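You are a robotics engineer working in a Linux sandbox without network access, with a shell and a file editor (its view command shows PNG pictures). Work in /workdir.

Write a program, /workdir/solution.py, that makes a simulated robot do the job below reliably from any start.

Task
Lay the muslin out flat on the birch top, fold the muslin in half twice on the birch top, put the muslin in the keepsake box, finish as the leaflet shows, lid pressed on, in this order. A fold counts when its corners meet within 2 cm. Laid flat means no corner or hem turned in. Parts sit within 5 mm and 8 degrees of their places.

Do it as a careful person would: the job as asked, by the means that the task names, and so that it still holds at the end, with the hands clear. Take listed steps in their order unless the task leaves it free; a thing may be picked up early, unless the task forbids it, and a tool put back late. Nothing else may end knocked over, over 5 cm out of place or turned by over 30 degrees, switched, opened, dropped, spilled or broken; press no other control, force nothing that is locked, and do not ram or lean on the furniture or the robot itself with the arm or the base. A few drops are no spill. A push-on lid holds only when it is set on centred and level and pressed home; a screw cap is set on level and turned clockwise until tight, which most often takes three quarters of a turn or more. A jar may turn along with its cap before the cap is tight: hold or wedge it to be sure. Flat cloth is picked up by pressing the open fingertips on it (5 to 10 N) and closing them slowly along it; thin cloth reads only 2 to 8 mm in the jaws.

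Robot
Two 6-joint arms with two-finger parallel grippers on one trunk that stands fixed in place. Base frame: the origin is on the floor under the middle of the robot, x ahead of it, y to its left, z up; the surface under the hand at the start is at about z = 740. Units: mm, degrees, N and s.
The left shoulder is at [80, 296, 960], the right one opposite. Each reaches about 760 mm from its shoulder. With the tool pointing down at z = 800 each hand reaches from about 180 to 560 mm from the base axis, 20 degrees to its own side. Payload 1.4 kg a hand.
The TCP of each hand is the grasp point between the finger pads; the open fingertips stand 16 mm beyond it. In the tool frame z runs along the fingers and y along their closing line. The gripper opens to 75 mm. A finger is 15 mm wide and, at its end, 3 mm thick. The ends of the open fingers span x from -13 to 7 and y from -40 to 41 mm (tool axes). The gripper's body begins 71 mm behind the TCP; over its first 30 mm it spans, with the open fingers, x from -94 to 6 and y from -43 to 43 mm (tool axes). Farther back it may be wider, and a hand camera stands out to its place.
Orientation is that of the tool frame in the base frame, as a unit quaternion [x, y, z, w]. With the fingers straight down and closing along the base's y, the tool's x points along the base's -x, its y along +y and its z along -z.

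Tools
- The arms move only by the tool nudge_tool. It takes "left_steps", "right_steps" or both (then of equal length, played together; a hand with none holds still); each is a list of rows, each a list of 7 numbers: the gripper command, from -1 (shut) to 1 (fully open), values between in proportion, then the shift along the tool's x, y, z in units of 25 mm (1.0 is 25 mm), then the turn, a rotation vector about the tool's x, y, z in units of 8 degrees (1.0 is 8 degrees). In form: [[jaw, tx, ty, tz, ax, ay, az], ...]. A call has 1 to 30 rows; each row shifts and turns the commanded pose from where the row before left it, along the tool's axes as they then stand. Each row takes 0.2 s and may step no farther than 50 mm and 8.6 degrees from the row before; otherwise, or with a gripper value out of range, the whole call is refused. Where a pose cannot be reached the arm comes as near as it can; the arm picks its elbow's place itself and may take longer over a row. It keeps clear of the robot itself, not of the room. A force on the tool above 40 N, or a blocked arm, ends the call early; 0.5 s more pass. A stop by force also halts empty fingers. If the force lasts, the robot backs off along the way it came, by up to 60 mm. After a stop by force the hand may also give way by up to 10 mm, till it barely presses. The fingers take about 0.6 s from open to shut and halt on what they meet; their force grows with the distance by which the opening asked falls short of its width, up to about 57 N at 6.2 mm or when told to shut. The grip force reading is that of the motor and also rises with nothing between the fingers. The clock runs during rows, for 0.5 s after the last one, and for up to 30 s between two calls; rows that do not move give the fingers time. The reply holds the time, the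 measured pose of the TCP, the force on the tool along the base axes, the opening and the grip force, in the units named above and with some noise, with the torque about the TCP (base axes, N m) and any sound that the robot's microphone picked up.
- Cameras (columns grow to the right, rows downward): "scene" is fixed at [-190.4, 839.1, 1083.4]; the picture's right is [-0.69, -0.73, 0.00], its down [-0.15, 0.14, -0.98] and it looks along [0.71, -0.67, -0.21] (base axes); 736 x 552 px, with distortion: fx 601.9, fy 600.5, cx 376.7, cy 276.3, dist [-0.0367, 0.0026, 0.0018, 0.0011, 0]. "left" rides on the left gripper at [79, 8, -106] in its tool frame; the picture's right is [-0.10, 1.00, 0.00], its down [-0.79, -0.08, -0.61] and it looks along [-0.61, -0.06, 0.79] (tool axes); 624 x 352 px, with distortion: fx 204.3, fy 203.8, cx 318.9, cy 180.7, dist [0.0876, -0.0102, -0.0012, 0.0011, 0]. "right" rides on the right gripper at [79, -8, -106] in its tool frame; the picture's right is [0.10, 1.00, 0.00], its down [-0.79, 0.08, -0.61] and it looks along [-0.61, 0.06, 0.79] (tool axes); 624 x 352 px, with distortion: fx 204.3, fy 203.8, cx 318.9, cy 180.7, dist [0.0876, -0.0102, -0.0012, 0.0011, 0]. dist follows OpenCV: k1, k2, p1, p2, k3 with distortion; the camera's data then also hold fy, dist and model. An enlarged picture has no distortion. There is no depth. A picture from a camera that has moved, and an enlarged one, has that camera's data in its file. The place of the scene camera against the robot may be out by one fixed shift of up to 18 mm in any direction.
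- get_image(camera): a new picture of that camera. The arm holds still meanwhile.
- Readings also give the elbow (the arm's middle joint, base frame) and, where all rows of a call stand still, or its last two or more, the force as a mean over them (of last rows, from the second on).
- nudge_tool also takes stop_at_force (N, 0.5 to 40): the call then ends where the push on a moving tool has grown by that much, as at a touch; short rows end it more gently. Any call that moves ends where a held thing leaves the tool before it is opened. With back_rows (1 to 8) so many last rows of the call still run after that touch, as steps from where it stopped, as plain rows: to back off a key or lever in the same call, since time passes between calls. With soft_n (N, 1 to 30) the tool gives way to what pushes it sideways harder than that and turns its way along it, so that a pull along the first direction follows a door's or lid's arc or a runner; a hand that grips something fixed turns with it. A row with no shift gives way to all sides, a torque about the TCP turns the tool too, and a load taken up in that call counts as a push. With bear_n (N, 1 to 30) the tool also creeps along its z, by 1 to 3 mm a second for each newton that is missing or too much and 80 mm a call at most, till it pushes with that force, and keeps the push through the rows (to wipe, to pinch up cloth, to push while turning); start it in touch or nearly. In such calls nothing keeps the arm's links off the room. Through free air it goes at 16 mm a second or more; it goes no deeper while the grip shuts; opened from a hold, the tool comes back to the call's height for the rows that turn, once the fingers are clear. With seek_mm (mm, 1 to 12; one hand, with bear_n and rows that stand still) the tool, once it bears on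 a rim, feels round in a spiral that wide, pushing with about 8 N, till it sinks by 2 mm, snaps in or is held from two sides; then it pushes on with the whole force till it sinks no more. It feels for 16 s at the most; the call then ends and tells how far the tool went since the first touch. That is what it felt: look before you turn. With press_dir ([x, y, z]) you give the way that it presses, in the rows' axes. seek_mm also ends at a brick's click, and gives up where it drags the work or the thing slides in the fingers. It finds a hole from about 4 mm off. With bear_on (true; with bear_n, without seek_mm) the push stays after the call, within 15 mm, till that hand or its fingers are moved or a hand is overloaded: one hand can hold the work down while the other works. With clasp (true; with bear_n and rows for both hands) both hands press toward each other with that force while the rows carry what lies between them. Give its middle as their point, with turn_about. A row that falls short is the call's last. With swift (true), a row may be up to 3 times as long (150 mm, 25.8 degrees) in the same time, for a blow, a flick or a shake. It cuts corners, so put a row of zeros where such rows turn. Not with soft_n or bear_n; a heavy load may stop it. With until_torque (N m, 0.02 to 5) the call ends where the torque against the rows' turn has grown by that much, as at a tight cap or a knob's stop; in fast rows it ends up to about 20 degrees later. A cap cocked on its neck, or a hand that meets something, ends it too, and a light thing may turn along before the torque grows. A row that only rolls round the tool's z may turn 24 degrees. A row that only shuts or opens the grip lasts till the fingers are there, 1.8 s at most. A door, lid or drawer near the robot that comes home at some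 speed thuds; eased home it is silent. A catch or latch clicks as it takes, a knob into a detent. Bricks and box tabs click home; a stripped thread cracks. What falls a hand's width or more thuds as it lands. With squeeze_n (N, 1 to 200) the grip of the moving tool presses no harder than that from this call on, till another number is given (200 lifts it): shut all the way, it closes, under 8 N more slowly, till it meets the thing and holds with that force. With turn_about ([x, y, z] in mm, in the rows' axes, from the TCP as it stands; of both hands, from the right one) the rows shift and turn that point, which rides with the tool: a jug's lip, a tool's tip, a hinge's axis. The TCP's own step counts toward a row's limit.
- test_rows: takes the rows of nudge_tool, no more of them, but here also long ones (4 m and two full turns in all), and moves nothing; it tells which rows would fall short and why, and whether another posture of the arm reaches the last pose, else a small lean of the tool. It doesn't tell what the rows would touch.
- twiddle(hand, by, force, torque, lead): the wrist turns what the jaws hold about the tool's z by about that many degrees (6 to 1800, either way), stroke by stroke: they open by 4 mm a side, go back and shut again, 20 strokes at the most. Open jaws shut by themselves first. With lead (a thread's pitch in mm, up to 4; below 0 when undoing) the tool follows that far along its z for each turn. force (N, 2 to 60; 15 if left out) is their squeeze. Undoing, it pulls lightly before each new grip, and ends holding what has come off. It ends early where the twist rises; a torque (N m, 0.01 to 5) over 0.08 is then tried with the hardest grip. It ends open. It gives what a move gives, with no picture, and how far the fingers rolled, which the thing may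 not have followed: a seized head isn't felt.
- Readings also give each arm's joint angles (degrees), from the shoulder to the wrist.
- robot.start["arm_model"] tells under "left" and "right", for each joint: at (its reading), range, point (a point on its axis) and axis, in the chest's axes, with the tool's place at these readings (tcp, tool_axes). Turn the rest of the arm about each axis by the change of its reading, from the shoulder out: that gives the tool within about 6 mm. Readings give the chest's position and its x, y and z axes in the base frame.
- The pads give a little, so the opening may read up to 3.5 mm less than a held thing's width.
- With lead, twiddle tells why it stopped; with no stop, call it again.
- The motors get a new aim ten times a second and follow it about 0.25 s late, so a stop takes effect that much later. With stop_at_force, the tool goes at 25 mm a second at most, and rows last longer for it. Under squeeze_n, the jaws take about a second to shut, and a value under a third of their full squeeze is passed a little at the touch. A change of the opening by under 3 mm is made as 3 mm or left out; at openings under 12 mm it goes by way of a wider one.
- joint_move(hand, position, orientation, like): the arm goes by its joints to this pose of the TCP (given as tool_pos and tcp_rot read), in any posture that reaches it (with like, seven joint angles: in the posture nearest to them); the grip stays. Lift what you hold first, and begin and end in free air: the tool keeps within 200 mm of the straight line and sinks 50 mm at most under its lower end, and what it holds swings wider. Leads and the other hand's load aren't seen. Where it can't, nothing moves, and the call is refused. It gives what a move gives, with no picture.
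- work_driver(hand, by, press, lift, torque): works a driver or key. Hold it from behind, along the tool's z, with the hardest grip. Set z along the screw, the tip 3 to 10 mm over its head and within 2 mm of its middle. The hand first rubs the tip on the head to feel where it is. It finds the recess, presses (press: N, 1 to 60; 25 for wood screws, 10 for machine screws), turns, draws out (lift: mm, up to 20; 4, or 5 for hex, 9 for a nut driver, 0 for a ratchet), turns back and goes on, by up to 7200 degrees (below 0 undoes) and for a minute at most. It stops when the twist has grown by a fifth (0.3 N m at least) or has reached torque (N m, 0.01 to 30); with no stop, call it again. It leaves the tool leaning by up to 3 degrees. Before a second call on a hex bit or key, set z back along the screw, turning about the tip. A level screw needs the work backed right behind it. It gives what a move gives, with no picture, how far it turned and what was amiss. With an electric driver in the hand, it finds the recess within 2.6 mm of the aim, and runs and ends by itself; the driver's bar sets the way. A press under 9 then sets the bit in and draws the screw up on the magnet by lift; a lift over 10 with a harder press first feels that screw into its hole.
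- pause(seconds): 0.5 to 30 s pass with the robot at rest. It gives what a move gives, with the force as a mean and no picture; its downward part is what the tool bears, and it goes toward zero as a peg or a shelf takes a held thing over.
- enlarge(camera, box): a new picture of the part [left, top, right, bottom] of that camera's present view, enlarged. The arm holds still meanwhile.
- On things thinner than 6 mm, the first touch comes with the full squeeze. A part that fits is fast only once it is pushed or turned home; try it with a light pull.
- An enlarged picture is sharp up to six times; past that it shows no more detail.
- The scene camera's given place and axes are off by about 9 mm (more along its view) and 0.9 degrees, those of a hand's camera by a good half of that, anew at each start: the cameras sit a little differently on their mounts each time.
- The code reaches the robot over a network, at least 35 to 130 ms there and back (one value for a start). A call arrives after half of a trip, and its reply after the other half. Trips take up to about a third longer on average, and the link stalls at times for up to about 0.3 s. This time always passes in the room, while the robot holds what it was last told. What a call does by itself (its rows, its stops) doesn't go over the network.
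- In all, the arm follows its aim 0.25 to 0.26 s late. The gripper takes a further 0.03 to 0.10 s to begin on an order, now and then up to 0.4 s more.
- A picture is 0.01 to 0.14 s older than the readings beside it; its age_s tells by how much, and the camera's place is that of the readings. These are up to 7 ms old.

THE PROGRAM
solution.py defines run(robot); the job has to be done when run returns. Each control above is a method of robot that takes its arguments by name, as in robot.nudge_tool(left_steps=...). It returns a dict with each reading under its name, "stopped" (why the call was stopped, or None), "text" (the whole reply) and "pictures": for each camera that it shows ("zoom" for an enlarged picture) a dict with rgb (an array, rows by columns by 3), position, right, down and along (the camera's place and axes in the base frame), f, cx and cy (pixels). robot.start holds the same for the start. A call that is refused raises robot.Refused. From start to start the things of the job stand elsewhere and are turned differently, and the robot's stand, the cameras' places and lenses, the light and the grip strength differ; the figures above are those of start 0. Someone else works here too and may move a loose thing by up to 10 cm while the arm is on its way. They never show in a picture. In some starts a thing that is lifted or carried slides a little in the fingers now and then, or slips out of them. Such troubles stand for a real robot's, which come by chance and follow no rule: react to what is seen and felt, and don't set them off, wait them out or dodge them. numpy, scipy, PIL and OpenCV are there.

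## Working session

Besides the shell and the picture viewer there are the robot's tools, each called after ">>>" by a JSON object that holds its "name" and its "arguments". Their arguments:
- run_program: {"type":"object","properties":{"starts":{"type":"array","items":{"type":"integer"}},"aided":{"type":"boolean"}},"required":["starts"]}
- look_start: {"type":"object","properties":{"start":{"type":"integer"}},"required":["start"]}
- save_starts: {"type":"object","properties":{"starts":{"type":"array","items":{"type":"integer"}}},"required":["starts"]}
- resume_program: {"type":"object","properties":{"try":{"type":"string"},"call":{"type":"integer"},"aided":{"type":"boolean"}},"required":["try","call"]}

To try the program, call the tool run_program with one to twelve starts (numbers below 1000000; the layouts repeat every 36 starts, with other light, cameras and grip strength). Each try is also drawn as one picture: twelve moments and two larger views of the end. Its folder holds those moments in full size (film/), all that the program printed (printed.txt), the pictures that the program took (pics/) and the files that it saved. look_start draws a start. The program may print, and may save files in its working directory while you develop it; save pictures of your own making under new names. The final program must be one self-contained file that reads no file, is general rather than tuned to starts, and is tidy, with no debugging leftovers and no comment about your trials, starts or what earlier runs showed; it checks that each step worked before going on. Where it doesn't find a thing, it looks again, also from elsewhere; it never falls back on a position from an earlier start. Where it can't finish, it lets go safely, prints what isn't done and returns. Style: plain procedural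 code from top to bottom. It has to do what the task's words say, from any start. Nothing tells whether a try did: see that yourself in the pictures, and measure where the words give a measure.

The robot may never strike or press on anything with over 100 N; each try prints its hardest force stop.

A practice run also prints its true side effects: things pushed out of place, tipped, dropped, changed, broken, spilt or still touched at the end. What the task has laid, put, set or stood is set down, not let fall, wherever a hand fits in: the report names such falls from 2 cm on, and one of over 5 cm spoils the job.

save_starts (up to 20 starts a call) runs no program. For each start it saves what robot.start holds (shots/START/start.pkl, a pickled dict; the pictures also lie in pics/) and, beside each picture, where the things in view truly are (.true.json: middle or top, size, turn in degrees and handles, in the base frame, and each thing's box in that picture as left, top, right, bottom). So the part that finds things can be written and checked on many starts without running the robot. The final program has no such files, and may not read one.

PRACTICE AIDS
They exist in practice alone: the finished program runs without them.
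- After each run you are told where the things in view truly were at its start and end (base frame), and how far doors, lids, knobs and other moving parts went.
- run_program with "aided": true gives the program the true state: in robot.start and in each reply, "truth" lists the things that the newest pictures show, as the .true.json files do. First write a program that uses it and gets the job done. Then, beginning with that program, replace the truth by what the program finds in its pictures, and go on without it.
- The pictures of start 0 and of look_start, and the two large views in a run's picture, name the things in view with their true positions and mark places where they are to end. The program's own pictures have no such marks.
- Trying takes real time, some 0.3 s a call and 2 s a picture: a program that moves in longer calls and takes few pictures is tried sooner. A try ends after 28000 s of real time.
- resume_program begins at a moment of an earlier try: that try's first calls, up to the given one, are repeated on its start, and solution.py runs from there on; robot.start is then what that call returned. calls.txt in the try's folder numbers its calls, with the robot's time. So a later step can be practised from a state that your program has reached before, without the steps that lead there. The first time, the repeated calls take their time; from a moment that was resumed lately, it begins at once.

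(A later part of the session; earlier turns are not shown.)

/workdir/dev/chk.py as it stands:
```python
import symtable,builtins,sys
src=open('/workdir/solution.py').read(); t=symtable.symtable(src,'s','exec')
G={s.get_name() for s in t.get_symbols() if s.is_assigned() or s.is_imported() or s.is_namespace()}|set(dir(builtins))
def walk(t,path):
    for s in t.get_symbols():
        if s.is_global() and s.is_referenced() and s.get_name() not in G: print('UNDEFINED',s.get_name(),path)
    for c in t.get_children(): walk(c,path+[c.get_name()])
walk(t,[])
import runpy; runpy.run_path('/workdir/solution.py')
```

View /workdir/dev/a.png

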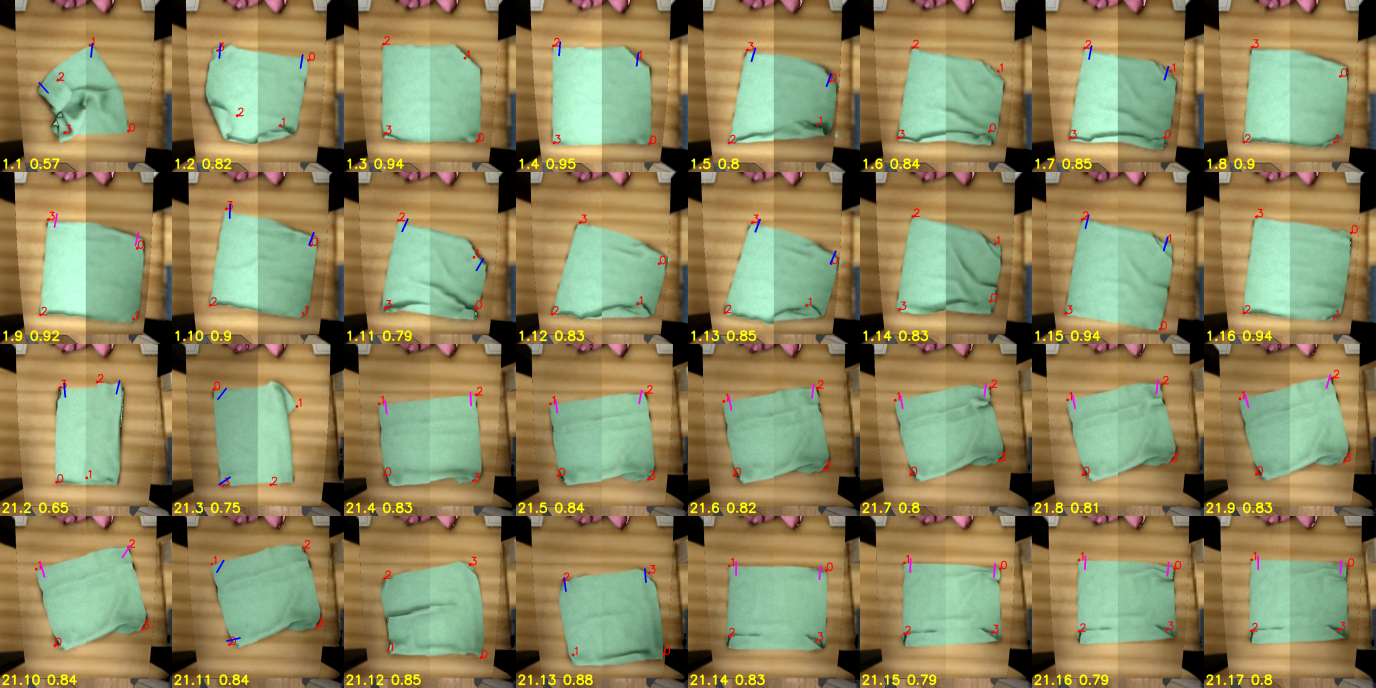

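```bash
cd /workdir; wc -l src/*.py dev/p5_v3.py; cat dev/mk.sh; cat src/p5_brink.py
```

```text
  284 src/p1_arm.py
  285 src/p2_see.py
  425 src/p3_cloth.py
  383 src/p4_parts.py
  226 src/p5_brink.py
  109 src/p6_job.py
  222 dev/p5_v3.py
 1934 total
cd /workdir; cat src/p[1-8]*.py > dev/sol.py; F=""; for n in "$@"; do F="$F dev/$n.py"; done; cat dev/sol.py dev/dbg.py dev/x0.py $F > solution.py; python3 dev/chk.py; date


# ---------------------------------------------------------------- folding at the table's edge

SCOOP_UP = [(62, -8, 75), (52, -40, 75), (10, -40, 75), (9, -3, 75), (7, -1, 18)]
FOLD_UP = [(0, 16, 1), (.03, 31, 1), (.08, 47, .96), (.14, 61, .84), (.22, 74, .64), (.31, 84, .36), (.4, 91, .04), (.5, 94, -.3)]
OFFSET = 0
HOLD = 64.                                          # how far from the first crease the strip's end is held
FOLD_OVER = [(.58, 90, 26), (.66, 84, 34), (.74, 76, 43), (.82, 66, 51), (.89, 55, 57), (.95, 42, 57), (1, 24, 57)]
STOW_UP = [(0, 20, 1), (8, 55, .95), (25, 92, .85), (42, 130, .75), (50, 175, .7), (50, 215, .7)]
STOW_DOWN = [(-40, 215, -35), (-48, 150, -35), (-42, 122, -35), (-20, 104, -35), (2, 85, -33), (20, 62, -30), (32, 42, -26),
             (40, 26, -23)]


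def brink(along, out=0.):
    """A point at the table's left edge, or that far beyond it."""
    return placed([along, out, 0], STATE['brink'])


def find_brink():
    """Finds the table's left edge, where the light top gives way to the darker floor."""
    STATE['brink'] = STATE['home'][0] + [-145, 165, 0], turn(30 * Z)
    view = look('left', brink(110, -40), 20, 200)
    grid = ground((110, 0), (160, 120), 0, 1.)
    level = cv2.GaussianBlur(np.log(sample(view['rgb'][..., 1], project(view, placed(grid, STATE['brink']))) + .05), (0, 0), 1.5)
    points = grid[np.arange(len(grid)), np.argmin(np.gradient(level, axis=1), 1), :2]
    slope, offset = theilslopes(points[:, 1], points[:, 0], method='joint')[:2]
    say('   brink', slope, offset, np.median(abs(points @ [-slope, 1] - offset)))
    if np.median(abs(points @ [-slope, 1] - offset)) > 3:
        raise RuntimeError("the table's edge was not found")
    STATE['brink'] = brink(0, offset), turn((30 + bearing([1, slope])) * Z)


def watch_muslin(spot):
    """The muslin's outline, as the left hand sees it from two sides of that spot."""
    target = np.maximum(spot, [TRUNK_FRONT + 130, 0, 0])
    return muslin_outline([look('left', target, yaw, 190) for yaw in (-50, 30)], spot)


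def folded(edge, folds, yaw, slack=22):
    """Whether the outline is that of the muslin folded in half so many times."""
    if edge is None:
        return False
    excess = rectangle(edge, yaw)[1] - [MUSLIN / 2, MUSLIN / folds]
    return np.all(abs(excess) < slack) and spread(edge) > .4 / folds


def drag_muslin(spot, goal, spin):
    """Presses both fingers on the muslin at that spot and slides all its layers to the goal, turning them by spin."""
    options = [(yaw, pitch) for yaw in range(-120, 91, 5) for pitch in (8, -6, -20)]
    for yaw, pitch in sorted(options, key=lambda option: abs(option[0] + spin / 2 + 65) - 2 * option[1]):
        first, last = pinch_pose('left', spot, yaw, pitch), pinch_pose('left', goal, yaw + spin, pitch)
        if first and last and all(reachable('left', between(first, last, part)) for part in (.25, .5, .75)):
            break
    else:
        return False
    near = first[0] + 14 * Z, first[1]
    move('left', raised('left', first, 80), near, jaw=66)
    home_in({'left': near}, 2)
    press_down({'left': first})
    log = []; force = []
    for part in [*np.linspace(0, 1, 2 + int(max(distance(spot, goal) / 18, abs(spin) / 8))), 1, 1, 1]:
        position, rotation = corrected('left', between(first, last, part), 1)
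        log.append(round(np.degrees(np.arcsin(where('left')[1][2, 1])), 1))
        press = np.clip((distance(position, shoulder('left')) / 66) ** 2, 8, 24)    # the arm is stiffer close in
        move('left', (at_height(position, where('left')[0][2] - press), rotation), step=3.5); force.append((round(press), round(STATE['reply']['left_wrist_force'][2])))
        if part == 1 and distance(where('left')[0], last[0]) < 3:
            break
    say('   dragged', yaw, pitch, round(spin), where('left')[0] - last[0], turn_vector(where('left')[1] @ last[1].T), 'slopes', np.array(log), 'F', force[::2])
    lift(['left'], 80, step=20)
    return True


def draw_muslin(edge, folds, yaw, goal, goal_yaw):
    """Drags the folded muslin, which faces about along yaw, till it faces along goal_yaw with its left end at the goal.

    That end is reckoned from the other one, since what hangs over the table's edge looks shorter than it is.
    """
    for attempt in range(8):
        if not folded(edge, folds, yaw, 35):
            break
        (middle, rotation), size = rectangle(edge, yaw)
        point = middle + (MUSLIN / folds + 8 - size[1] / 2) * rotation[:, 1]
        yaw = bearing(rotation[:, 0])
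        spin = wrap(goal_yaw - yaw)
        off = np.r_[((point - goal) @ STATE['brink'][1])[:2], spin]
        say('   off', off, size)
        if np.all(abs(off) < np.multiply([12, 5, 7], 1 + attempt / 6)):
            return edge
        way = goal + turn(spin * Z) @ (middle - point) - middle
        ahead = (folds == 1) * np.sign(way @ rotation[:, 1]) * rotation[:, 1]
        if not any(drag_muslin(middle + run * ahead, middle + way + turn(spin * Z) @ (run * ahead), spin) for run in (60, 30, 0)):
            break
        edge, yaw = watch_muslin(middle + way), yaw + spin
    return None


def tipped(ends, lean, stance):
    """The left hand's pose with its fingers' ends there, leant to the right about the way that it faces."""
    yaw, pitch = stance[1:3]
    rotation = turn(lean * heading(yaw)) @ downward(yaw, pitch)
    return ends - rotation @ [0, 0, FINGERTIP], rotation


def scooping(spot, stance, out, z, width):
    """The leant pose, opened that wide, in which the lower finger's end is so far beyond and above that spot."""
    z = max(z, 16 + 75 * np.sin(np.radians(stance[3])))
    position, rotation = tipped(spot + out * heading(stance[1] + 90) + z * Z, stance[3], stance)
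    return position + width / 2 * np.sign(rotation[2, 1]) * rotation[:, 1], rotation


def choose_stance(depth, way_on, wanted):
    """Where along the edge, and with what yaw, pitch and lean, the left hand can take an overhang and go on from it.

    The muslin's middle, which lies depth from the edge, must be clear of the trunk, and its side clear of the box.
    """
    options = [(along, yaw, pitch, lean) for along in range(55, 106, 10) for yaw in range(6, 31, 4)
               for pitch in range(0, 26, 5) for lean in (-56, -50, -42, -34)]
    for stance in sorted(options, key=lambda stance: np.linalg.norm(np.subtract(stance, wanted) / [15, 6, 10, 6])):
        along, yaw = stance[:2]
        poses = [scooping(brink(along), stance, *step) for step in SCOOP_UP]
        poses += [tipped(brink(along) - back * heading(yaw + 90) + z * Z, lean, stance) for back, z, lean in way_on]
        room = along + 2.7 * (yaw - 30) < 82 and (brink(along) - depth * heading(yaw + 90))[0] > TRUNK_FRONT + 40
        if room and all(reachable('left', pose, 4) for pose in poses):
            return stance
    raise RuntimeError("the table's edge is out of reach")


def take_overhang(point, stance):
    """Lifts the overhang on one finger, where the line through that point crosses the edge, and shuts the other on it."""
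    out, beyond = heading(stance[1] + 90), STATE['brink'][1][:, 1]
    spot = point + (brink(0) - point) @ beyond / (out @ beyond) * out
    aside, below, under, level, shut = (scooping(spot, stance, *step) for step in SCOOP_UP)
    move('left', leaning('left', *tipped(spot + 45 * out + 50 * Z, .6 * stance[3], stance)), aside, below, jaw=75, step=20)
    home_in({'left': below}, 2); closeup('left', 130)
    move('left', corrected('left', under, 1), step=8); closeup('left', 130)
    move('left', corrected('left', level, 1), step=8); closeup('left', 130)
    for part in np.linspace(0, 1, 4)[1:]:
        move('left', corrected('left', between(level, shut, part), 1), jaw=75 + part * (SCOOP_UP[-1][2] - 75), step=6)
    closeup('left', 130)
    grip(['left'], 0); closeup('left', 130); say('   took', opening('left'), (ends_at('left') - spot) @ turn(stance[1] * Z), stance); muslin('took')
    if holding('left') and opening('left') < 8:
        return True
    grip(['left'], 30)
    shift('left', 50 * out + 30 * Z, step=15)
    lift(['left'], 70)
    return False


def strip_end(guess, axes, side):
    """Looks down on the strip's left (1) or right (-1) end. Gives the point that is to be held there, or to lie there."""
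    edge = muslin_outline([picture('left')], guess)
    if edge is None:
        return guess
    local = (edge - guess) @ axes
    beside = local[(abs(side * local[:, 1] + 25) < 15) & (abs(local[:, 0] + HOLD) < 25), 0]
    end = local[(abs(local[:, 0] - 35) < 20) & (abs(local[:, 1]) < 25), 1]
    say('   end', side, len(beside), len(end), [np.median(beside) + HOLD, np.median(end)], 'at', guess)
    return guess + axes @ [np.median(beside) + HOLD, np.median(end), 0] if min(len(beside), len(end)) > 8 else guess


def strip_ends(edge, yaw):
    """The points of the strip's left and right end that lie on the line along which it is held."""
    found = corners(edge, yaw)
    return [found[-1, hand][0] + HOLD * unit(found[1, hand][0] - found[-1, hand][0]) for hand in HANDS]


def fold_again(edge):
    """Draws the strip's left end over the table's edge, takes it there, and turns it over onto the right end.

    Gives the outline that the muslin has then, and the way that it faces.
    """
    stance = choose_stance(110, [(222 * part, z, lean) for part, z, lean in FOLD_OVER], (70, 26, 12, -52))
    along, yaw, pitch, lean = stance
    length = distance(*strip_ends(edge, 0))
    for _ in range(3):
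        edge = draw_muslin(edge, 1, yaw / 2, brink(along, 31), yaw)
        if edge is None:
            break
        left, right = strip_ends(edge, yaw)
        axes = turn((bearing(left - right) - 90) * Z)
        stance = along, bearing(axes[:, 0]), pitch, lean
        if take_overhang(left, stance):
            start = at_height(placed(FINGERTIP * Z, where('left')), TABLE)
            lap = np.array([(start - left) @ axes[:, 0], length - (start - right) @ axes[:, 1] - 6, 0])

            def arc(end, way):
                return [leaning('left', *tipped(start + part * (end + axes @ lap - start) + z * Z, angle, stance))
                        for part, z, angle in way]

            play({'left': arc(right, [(part, z, share * lean) for part, z, share in FOLD_UP] + FOLD_OVER[:3])}, rest=2); muslin('mid')
            right = strip_end(right, axes, -1); closeup('left', 300)
            poses = arc(right, FOLD_OVER[3:])
            play({'left': poses})
            home_in({'left': poses[-1]}, 1.5); muslin('down'); closeup('left', 200); picture('left'); DBG['axes'] = axes; say('   ends', left, right, 'length', length, 'seen lap', (left - start) @ axes[:, 1], 'lap', lap, 'start', start, 'final', ends_at('left'), 'yaw', stance[1])
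            let_go(['left'], -axes[:, 1])
            return watch_muslin(right + 68 * axes[:, 1]), stance[1]
        edge = watch_muslin((left + right) / 2)
    return None, yaw


def stow_muslin(edge, yaw):
    """Draws the packet's second crease over the table's edge, takes all layers there, and lays the packet in the box."""
    stance = choose_stance(45, [(back, z, -45 * share) for back, z, share in STOW_UP], (65, yaw, 12, -52))
    for _ in range(3):
        edge, yaw = draw_muslin(edge, 2, yaw, brink(stance[0], 31), stance[1]), stance[1]
        if edge is None:
            break
        left, right = strip_ends(edge, yaw)
        inward = unit(right - left)
        stance = stance[0], bearing(inward) + 90, *stance[2:]
        left = left + OFFSET * heading(stance[1])
        if take_overhang(left, stance):
            start = placed(FINGERTIP * Z, where('left')); meet('took')
            play({'left': [leaning('left', *tipped(start + back * inward + z * Z, share * stance[3], stance))
                           for back, z, share in STOW_UP]}, rest=2); muslin('hung'); meet('hung'); closeup('left', 300)
            way = 0, bearing(THINGS['box'][1][:, 0]) + 86, 12
            move('left', *(leaning('left', *tipped(THINGS['box'][0] + (OFFSET - 4) * heading(way[1]) + run * heading(way[1] + 90) + z * Z, lean, way))
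                           for run, z, lean in STOW_DOWN), step=22); muslin('laid'); meet('laid'); closeup('left', 300); say('   laid at', ends_at('left') - THINGS['box'][0])
            held = holding('left')
            grip(['left'], 30)
            shift('left', 14 * heading(way[1] + 90) + 22 * Z, step=10)
            lift(['left'], 90, step=30)
            return held
        edge = watch_muslin((left + right) / 2)
    return False
```

```bash
cd /workdir; cat dev/p5_v3.py
```

```text
# ---------------------------------------------------------------- folding at the table's edge

SCOOP_UP = [(62, -8, 75), (52, -40, 75), (10, -40, 75), (9, -3, 75), (7, -1, 18)]
FOLD_UP = [(0, 16, 1), (.03, 31, 1), (.08, 47, .96), (.14, 61, .84), (.22, 74, .64), (.31, 84, .36), (.4, 91, .04), (.5, 94, -.3)]
HOLD = 64.                                          # how far from the first crease the strip's end is held
FOLD_OVER = [(.58, 90, 26), (.66, 84, 34), (.74, 76, 43), (.82, 66, 51), (.89, 55, 57), (.95, 42, 57), (1, 24, 57)]
STOW_UP = [(0, 20, 1), (15, 60, .85), (35, 110, .5), (50, 170, .2), (60, 245, 0)]
STOW_DOWN = [(-10, 245, 0), (-55, 215, -5), (-65, 175, -10), (-50, 142, -15), (-27, 112, -20), (1, 85, -25), (29, 60, -25),
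             (53, 42, -25), (67, 30, -25)]


def brink(along, out=0.):
    """A point at the table's left edge, or that far beyond it."""
    return placed([along, out, 0], STATE['brink'])


def find_brink():
    """Finds the table's left edge, where the light top gives way to the darker floor."""
    STATE['brink'] = STATE['home'][0] + [-145, 165, 0], turn(30 * Z)
    view = look('left', brink(110, -40), 20, 200)
    grid = ground((110, 0), (160, 120), 0, 1.)
    level = cv2.GaussianBlur(np.log(sample(view['rgb'][..., 1], project(view, placed(grid, STATE['brink']))) + .05), (0, 0), 1.5)
    points = grid[np.arange(len(grid)), np.argmin(np.gradient(level, axis=1), 1), :2]
    slope, offset = theilslopes(points[:, 1], points[:, 0], method='joint')[:2]
    say('   brink', slope, offset, np.median(abs(points @ [-slope, 1] - offset)))
    if np.median(abs(points @ [-slope, 1] - offset)) > 3:
        raise RuntimeError("the table's edge was not found")
    STATE['brink'] = brink(0, offset), turn((30 + bearing([1, slope])) * Z)


def watch_muslin(spot):
    """The muslin's outline, as the left hand sees it from two sides of that spot."""
    return muslin_outline([look('left', spot, azimuth('left', spot) / 2 + splay, 190) for splay in (-45, 15)], spot)


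def folded(edge, folds, yaw, slack=22):
    """Whether the outline is that of the muslin folded in half so many times."""
    if edge is None:
        return False
    excess = rectangle(edge, yaw)[1] - [MUSLIN / 2, MUSLIN / folds]
    return np.all(abs(excess) < slack) and spread(edge) > .4 / folds


def drag_muslin(spot, goal, spin):
    """Presses both fingers on the muslin at that spot and slides all its layers to the goal, turning them by spin."""
    options = [(yaw, pitch) for yaw in range(-120, 91, 5) for pitch in (8, -6, -20)]
    for yaw, pitch in sorted(options, key=lambda option: abs(option[0] + spin / 2 + 65) - 2 * option[1]):
        first, last = pinch_pose('left', spot, yaw, pitch), pinch_pose('left', goal, yaw + spin, pitch)
        if first and last and all(reachable('left', between(first, last, part)) for part in (.25, .5, .75)):
            break
    else:
        return False
    near = first[0] + 14 * Z, first[1]
    move('left', raised('left', first, 80), near, jaw=66)
    home_in({'left': near}, 2)
    press_down({'left': first})
    log = []
    for part in [*np.linspace(0, 1, 2 + int(max(distance(spot, goal) / 18, abs(spin) / 8))), 1, 1, 1]:
        position, rotation = corrected('left', between(first, last, part), 1)
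        log.append(round(np.degrees(np.arcsin(where('left')[1][2, 1])), 1))
        move('left', (at_height(position, where('left')[0][2] - 21), rotation), step=3.5)
        if part == 1 and distance(where('left')[0], last[0]) < 3:
            break
    say('   dragged', yaw, pitch, round(spin), where('left')[0] - last[0], turn_vector(where('left')[1] @ last[1].T), 'slopes', np.array(log))
    lift(['left'], 80, step=20)
    return True


def draw_muslin(edge, folds, yaw, lead, goal, goal_yaw):
    """Drags the folded muslin, which faces about along yaw, till it faces along goal_yaw with its point lead at the goal.

    That point is reckoned from the opposite one, since what hangs over the table's edge looks shorter than it is.
    """
    for attempt in range(8):
        if not folded(edge, folds, yaw, 35):
            break
        (middle, rotation), size = rectangle(edge, yaw)
        point = middle + rotation[:, :2] @ (([MUSLIN / 2 + 4, MUSLIN / folds + 8] - size / 2) * lead)
        yaw = bearing(rotation[:, 0])
        spin = wrap(goal_yaw - yaw)
        off = np.r_[((point - goal) @ STATE['brink'][1])[:2], spin]
        say('   off', off, size)
        if np.all(abs(off) < np.multiply([12, 5, 7], 1 + attempt / 6)):
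            return edge
        spin, way = (np.clip(spin, -70, 70), 0 * X) if abs(spin) > 45 else (spin, goal + turn(spin * Z) @ (middle - point) - middle)
        ahead = (folds == 1) * np.sign(way @ rotation[:, 1]) * rotation[:, 1]
        if not any(drag_muslin(middle + run * ahead, middle + way + turn(spin * Z) @ (run * ahead), spin) for run in (60, 30, 0)):
            break
        edge, yaw = watch_muslin(middle + way), yaw + spin
    return None


def tipped(ends, lean, stance):
    """The left hand's pose with its fingers' ends there, leant to the right about the way that it faces."""
    yaw, pitch = stance[1:3]
    rotation = turn(lean * heading(yaw)) @ downward(yaw, pitch)
    return ends - rotation @ [0, 0, FINGERTIP], rotation


def scooping(spot, stance, out, z, width):
    """The leant pose, opened that wide, in which the lower finger's end is so far beyond and above that spot."""
    z = max(z, 16 + 75 * np.sin(np.radians(stance[3])))
    position, rotation = tipped(spot + out * heading(stance[1] + 90) + z * Z, stance[3], stance)
    return position + width / 2 * np.sign(rotation[2, 1]) * rotation[:, 1], rotation


def choose_stance(depth, way_on, wanted):
    """Where along the edge, and with what yaw, pitch and lean, the left hand can take an overhang and go on from it.

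    The muslin's middle, which lies depth from the edge, must be clear of the trunk, and its side clear of the box.
    """
    options = [(along, yaw, pitch, lean) for along in range(55, 106, 10) for yaw in range(6, 31, 4)
               for pitch in range(0, 26, 5) for lean in (-56, -50, -42, -34)]
    for stance in sorted(options, key=lambda stance: np.linalg.norm(np.subtract(stance, wanted) / [15, 6, 10, 6])):
        along, yaw = stance[:2]
        poses = [scooping(brink(along), stance, *step) for step in SCOOP_UP]
        poses += [tipped(brink(along) - back * heading(yaw + 90) + z * Z, lean, stance) for back, z, lean in way_on]
        room = along + 2.7 * (yaw - 30) < 82 and (brink(along) - depth * heading(yaw + 90))[0] > TRUNK_FRONT + 40
        if room and all(reachable('left', pose, 4) for pose in poses):
            return stance
    raise RuntimeError("the table's edge is out of reach")


def take_overhang(point, stance):
    """Lifts the overhang on one finger, where the line through that point crosses the edge, and shuts the other on it."""
    out, beyond = heading(stance[1] + 90), STATE['brink'][1][:, 1]
    spot = point + (brink(0) - point) @ beyond / (out @ beyond) * out
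    aside, below, under, level, shut = (scooping(spot, stance, *step) for step in SCOOP_UP)
    move('left', leaning('left', *tipped(spot + 45 * out + 50 * Z, .6 * stance[3], stance)), aside, below, jaw=75, step=20)
    home_in({'left': below}, 2); closeup('left', 130)
    move('left', corrected('left', under, 1), step=8); closeup('left', 130)
    move('left', corrected('left', level, 1), step=8); closeup('left', 130)
    for part in np.linspace(0, 1, 4)[1:]:
        move('left', corrected('left', between(level, shut, part), 1), jaw=75 + part * (SCOOP_UP[-1][2] - 75), step=6)
    closeup('left', 130)
    grip(['left'], 0); closeup('left', 130); say('   took', opening('left'), (ends_at('left') - spot) @ turn(stance[1] * Z), stance); muslin('took')
    if holding('left') and opening('left') < 8:
        return True
    grip(['left'], 30)
    shift('left', 50 * out + 30 * Z, step=15)
    lift(['left'], 70)
    return False


def strip_end(guess, axes, side):
    """Looks down on the strip's left (1) or right (-1) end. Gives the point that is to be held there, or to lie there."""
    edge = muslin_outline([picture('left')], guess)
    if edge is None:
        return guess
    local = (edge - guess) @ axes
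    beside = local[(abs(side * local[:, 1] + 25) < 15) & (abs(local[:, 0] + HOLD) < 25), 0]
    end = local[(abs(local[:, 0] - 35) < 20) & (abs(local[:, 1]) < 25), 1]
    say('   end', side, len(beside), len(end), [np.median(beside) + HOLD, np.median(end)], 'at', guess)
    return guess + axes @ [np.median(beside) + HOLD, np.median(end), 0] if min(len(beside), len(end)) > 8 else guess


def strip_ends(edge, yaw):
    """The points of the strip's left and right end that lie on the line along which it is held."""
    found = corners(edge, yaw)
    return [found[-1, hand][0] + HOLD * unit(found[1, hand][0] - found[-1, hand][0]) for hand in HANDS]


def fold_again(edge):
    """Draws the strip's left end over the table's edge, takes it there, and turns it over onto the right end.

    Gives the outline that the muslin has then, and the way that it faces.
    """
    stance = choose_stance(110, [(222 * part, z, lean) for part, z, lean in FOLD_OVER], (70, 26, 12, -52))
    along, yaw, pitch, lean = stance
    length = distance(*strip_ends(edge, 0))
    for _ in range(3):
        edge = draw_muslin(edge, 1, yaw / 2, (0, 1), brink(along, 31), yaw)
        if edge is None:
            break
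        left, right = strip_ends(edge, yaw)
        axes = turn((bearing(left - right) - 90) * Z)
        stance = along, bearing(axes[:, 0]), pitch, lean
        if take_overhang(left, stance):
            start = at_height(placed(FINGERTIP * Z, where('left')), TABLE)
            lap = np.array([(start - left) @ axes[:, 0], length - (start - right) @ axes[:, 1] + 3, 0])

            def arc(end, way):
                return [leaning('left', *tipped(start + part * (end + axes @ lap - start) + z * Z, angle, stance))
                        for part, z, angle in way]

            play({'left': arc(right, [(part, z, share * lean) for part, z, share in FOLD_UP] + FOLD_OVER[:3])}, rest=2); muslin('mid')
            right = strip_end(right, axes, -1); closeup('left', 300)
            poses = arc(right, FOLD_OVER[3:])
            play({'left': poses})
            home_in({'left': poses[-1]}, 1.5); muslin('down'); closeup('left', 200); picture('left'); DBG['axes'] = axes; say('   ends', left, right, 'length', length, 'seen lap', (left - start) @ axes[:, 1], 'lap', lap, 'start', start, 'final', ends_at('left'), 'yaw', stance[1])
            let_go(['left'], -axes[:, 1])
            return watch_muslin(right + 68 * axes[:, 1]), stance[1]
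        edge = watch_muslin((left + right) / 2)
    return None, yaw


def stow_muslin(edge, yaw):
    """Draws the packet's four corners over the table's edge, takes them together, and lays the packet in the box."""
    stance = choose_stance(56, [(back, z, -40 * share) for back, z, share in STOW_UP], (55, 26, 12, -52))
    facing = stance[1] + 135
    for _ in range(3):
        edge, yaw = draw_muslin(edge, 2, yaw, (1, -1), brink(stance[0], 44), facing), facing
        if edge is None:
            break
        corner, inward, _ = corners(edge, facing)[1, 'right']
        stance = stance[0], bearing(inward) + 90, *stance[2:]
        if take_overhang(corner, stance):
            start = placed(FINGERTIP * Z, where('left'))
            play({'left': [leaning('left', *tipped(start + back * inward + z * Z, share * stance[3], stance))
                           for back, z, share in STOW_UP]}, rest=2); muslin('hung'); closeup('left', 300)
            way = 0, bearing(THINGS['box'][1][:, 0]) + 45, 15
            move('left', *(leaning('left', *tipped(THINGS['box'][0] + run * heading(way[1] + 90) + z * Z, lean, way))
                           for run, z, lean in STOW_DOWN), step=22); muslin('laid'); closeup('left', 300)
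            held = holding('left')
            grip(['left'], 30)
            shift('left', 12 * heading(way[1] + 90) + 25 * Z, step=10)
            lift(['left'], 90, step=30)
            return held
        edge = watch_muslin(corner + 96 * inward)
    return False
```

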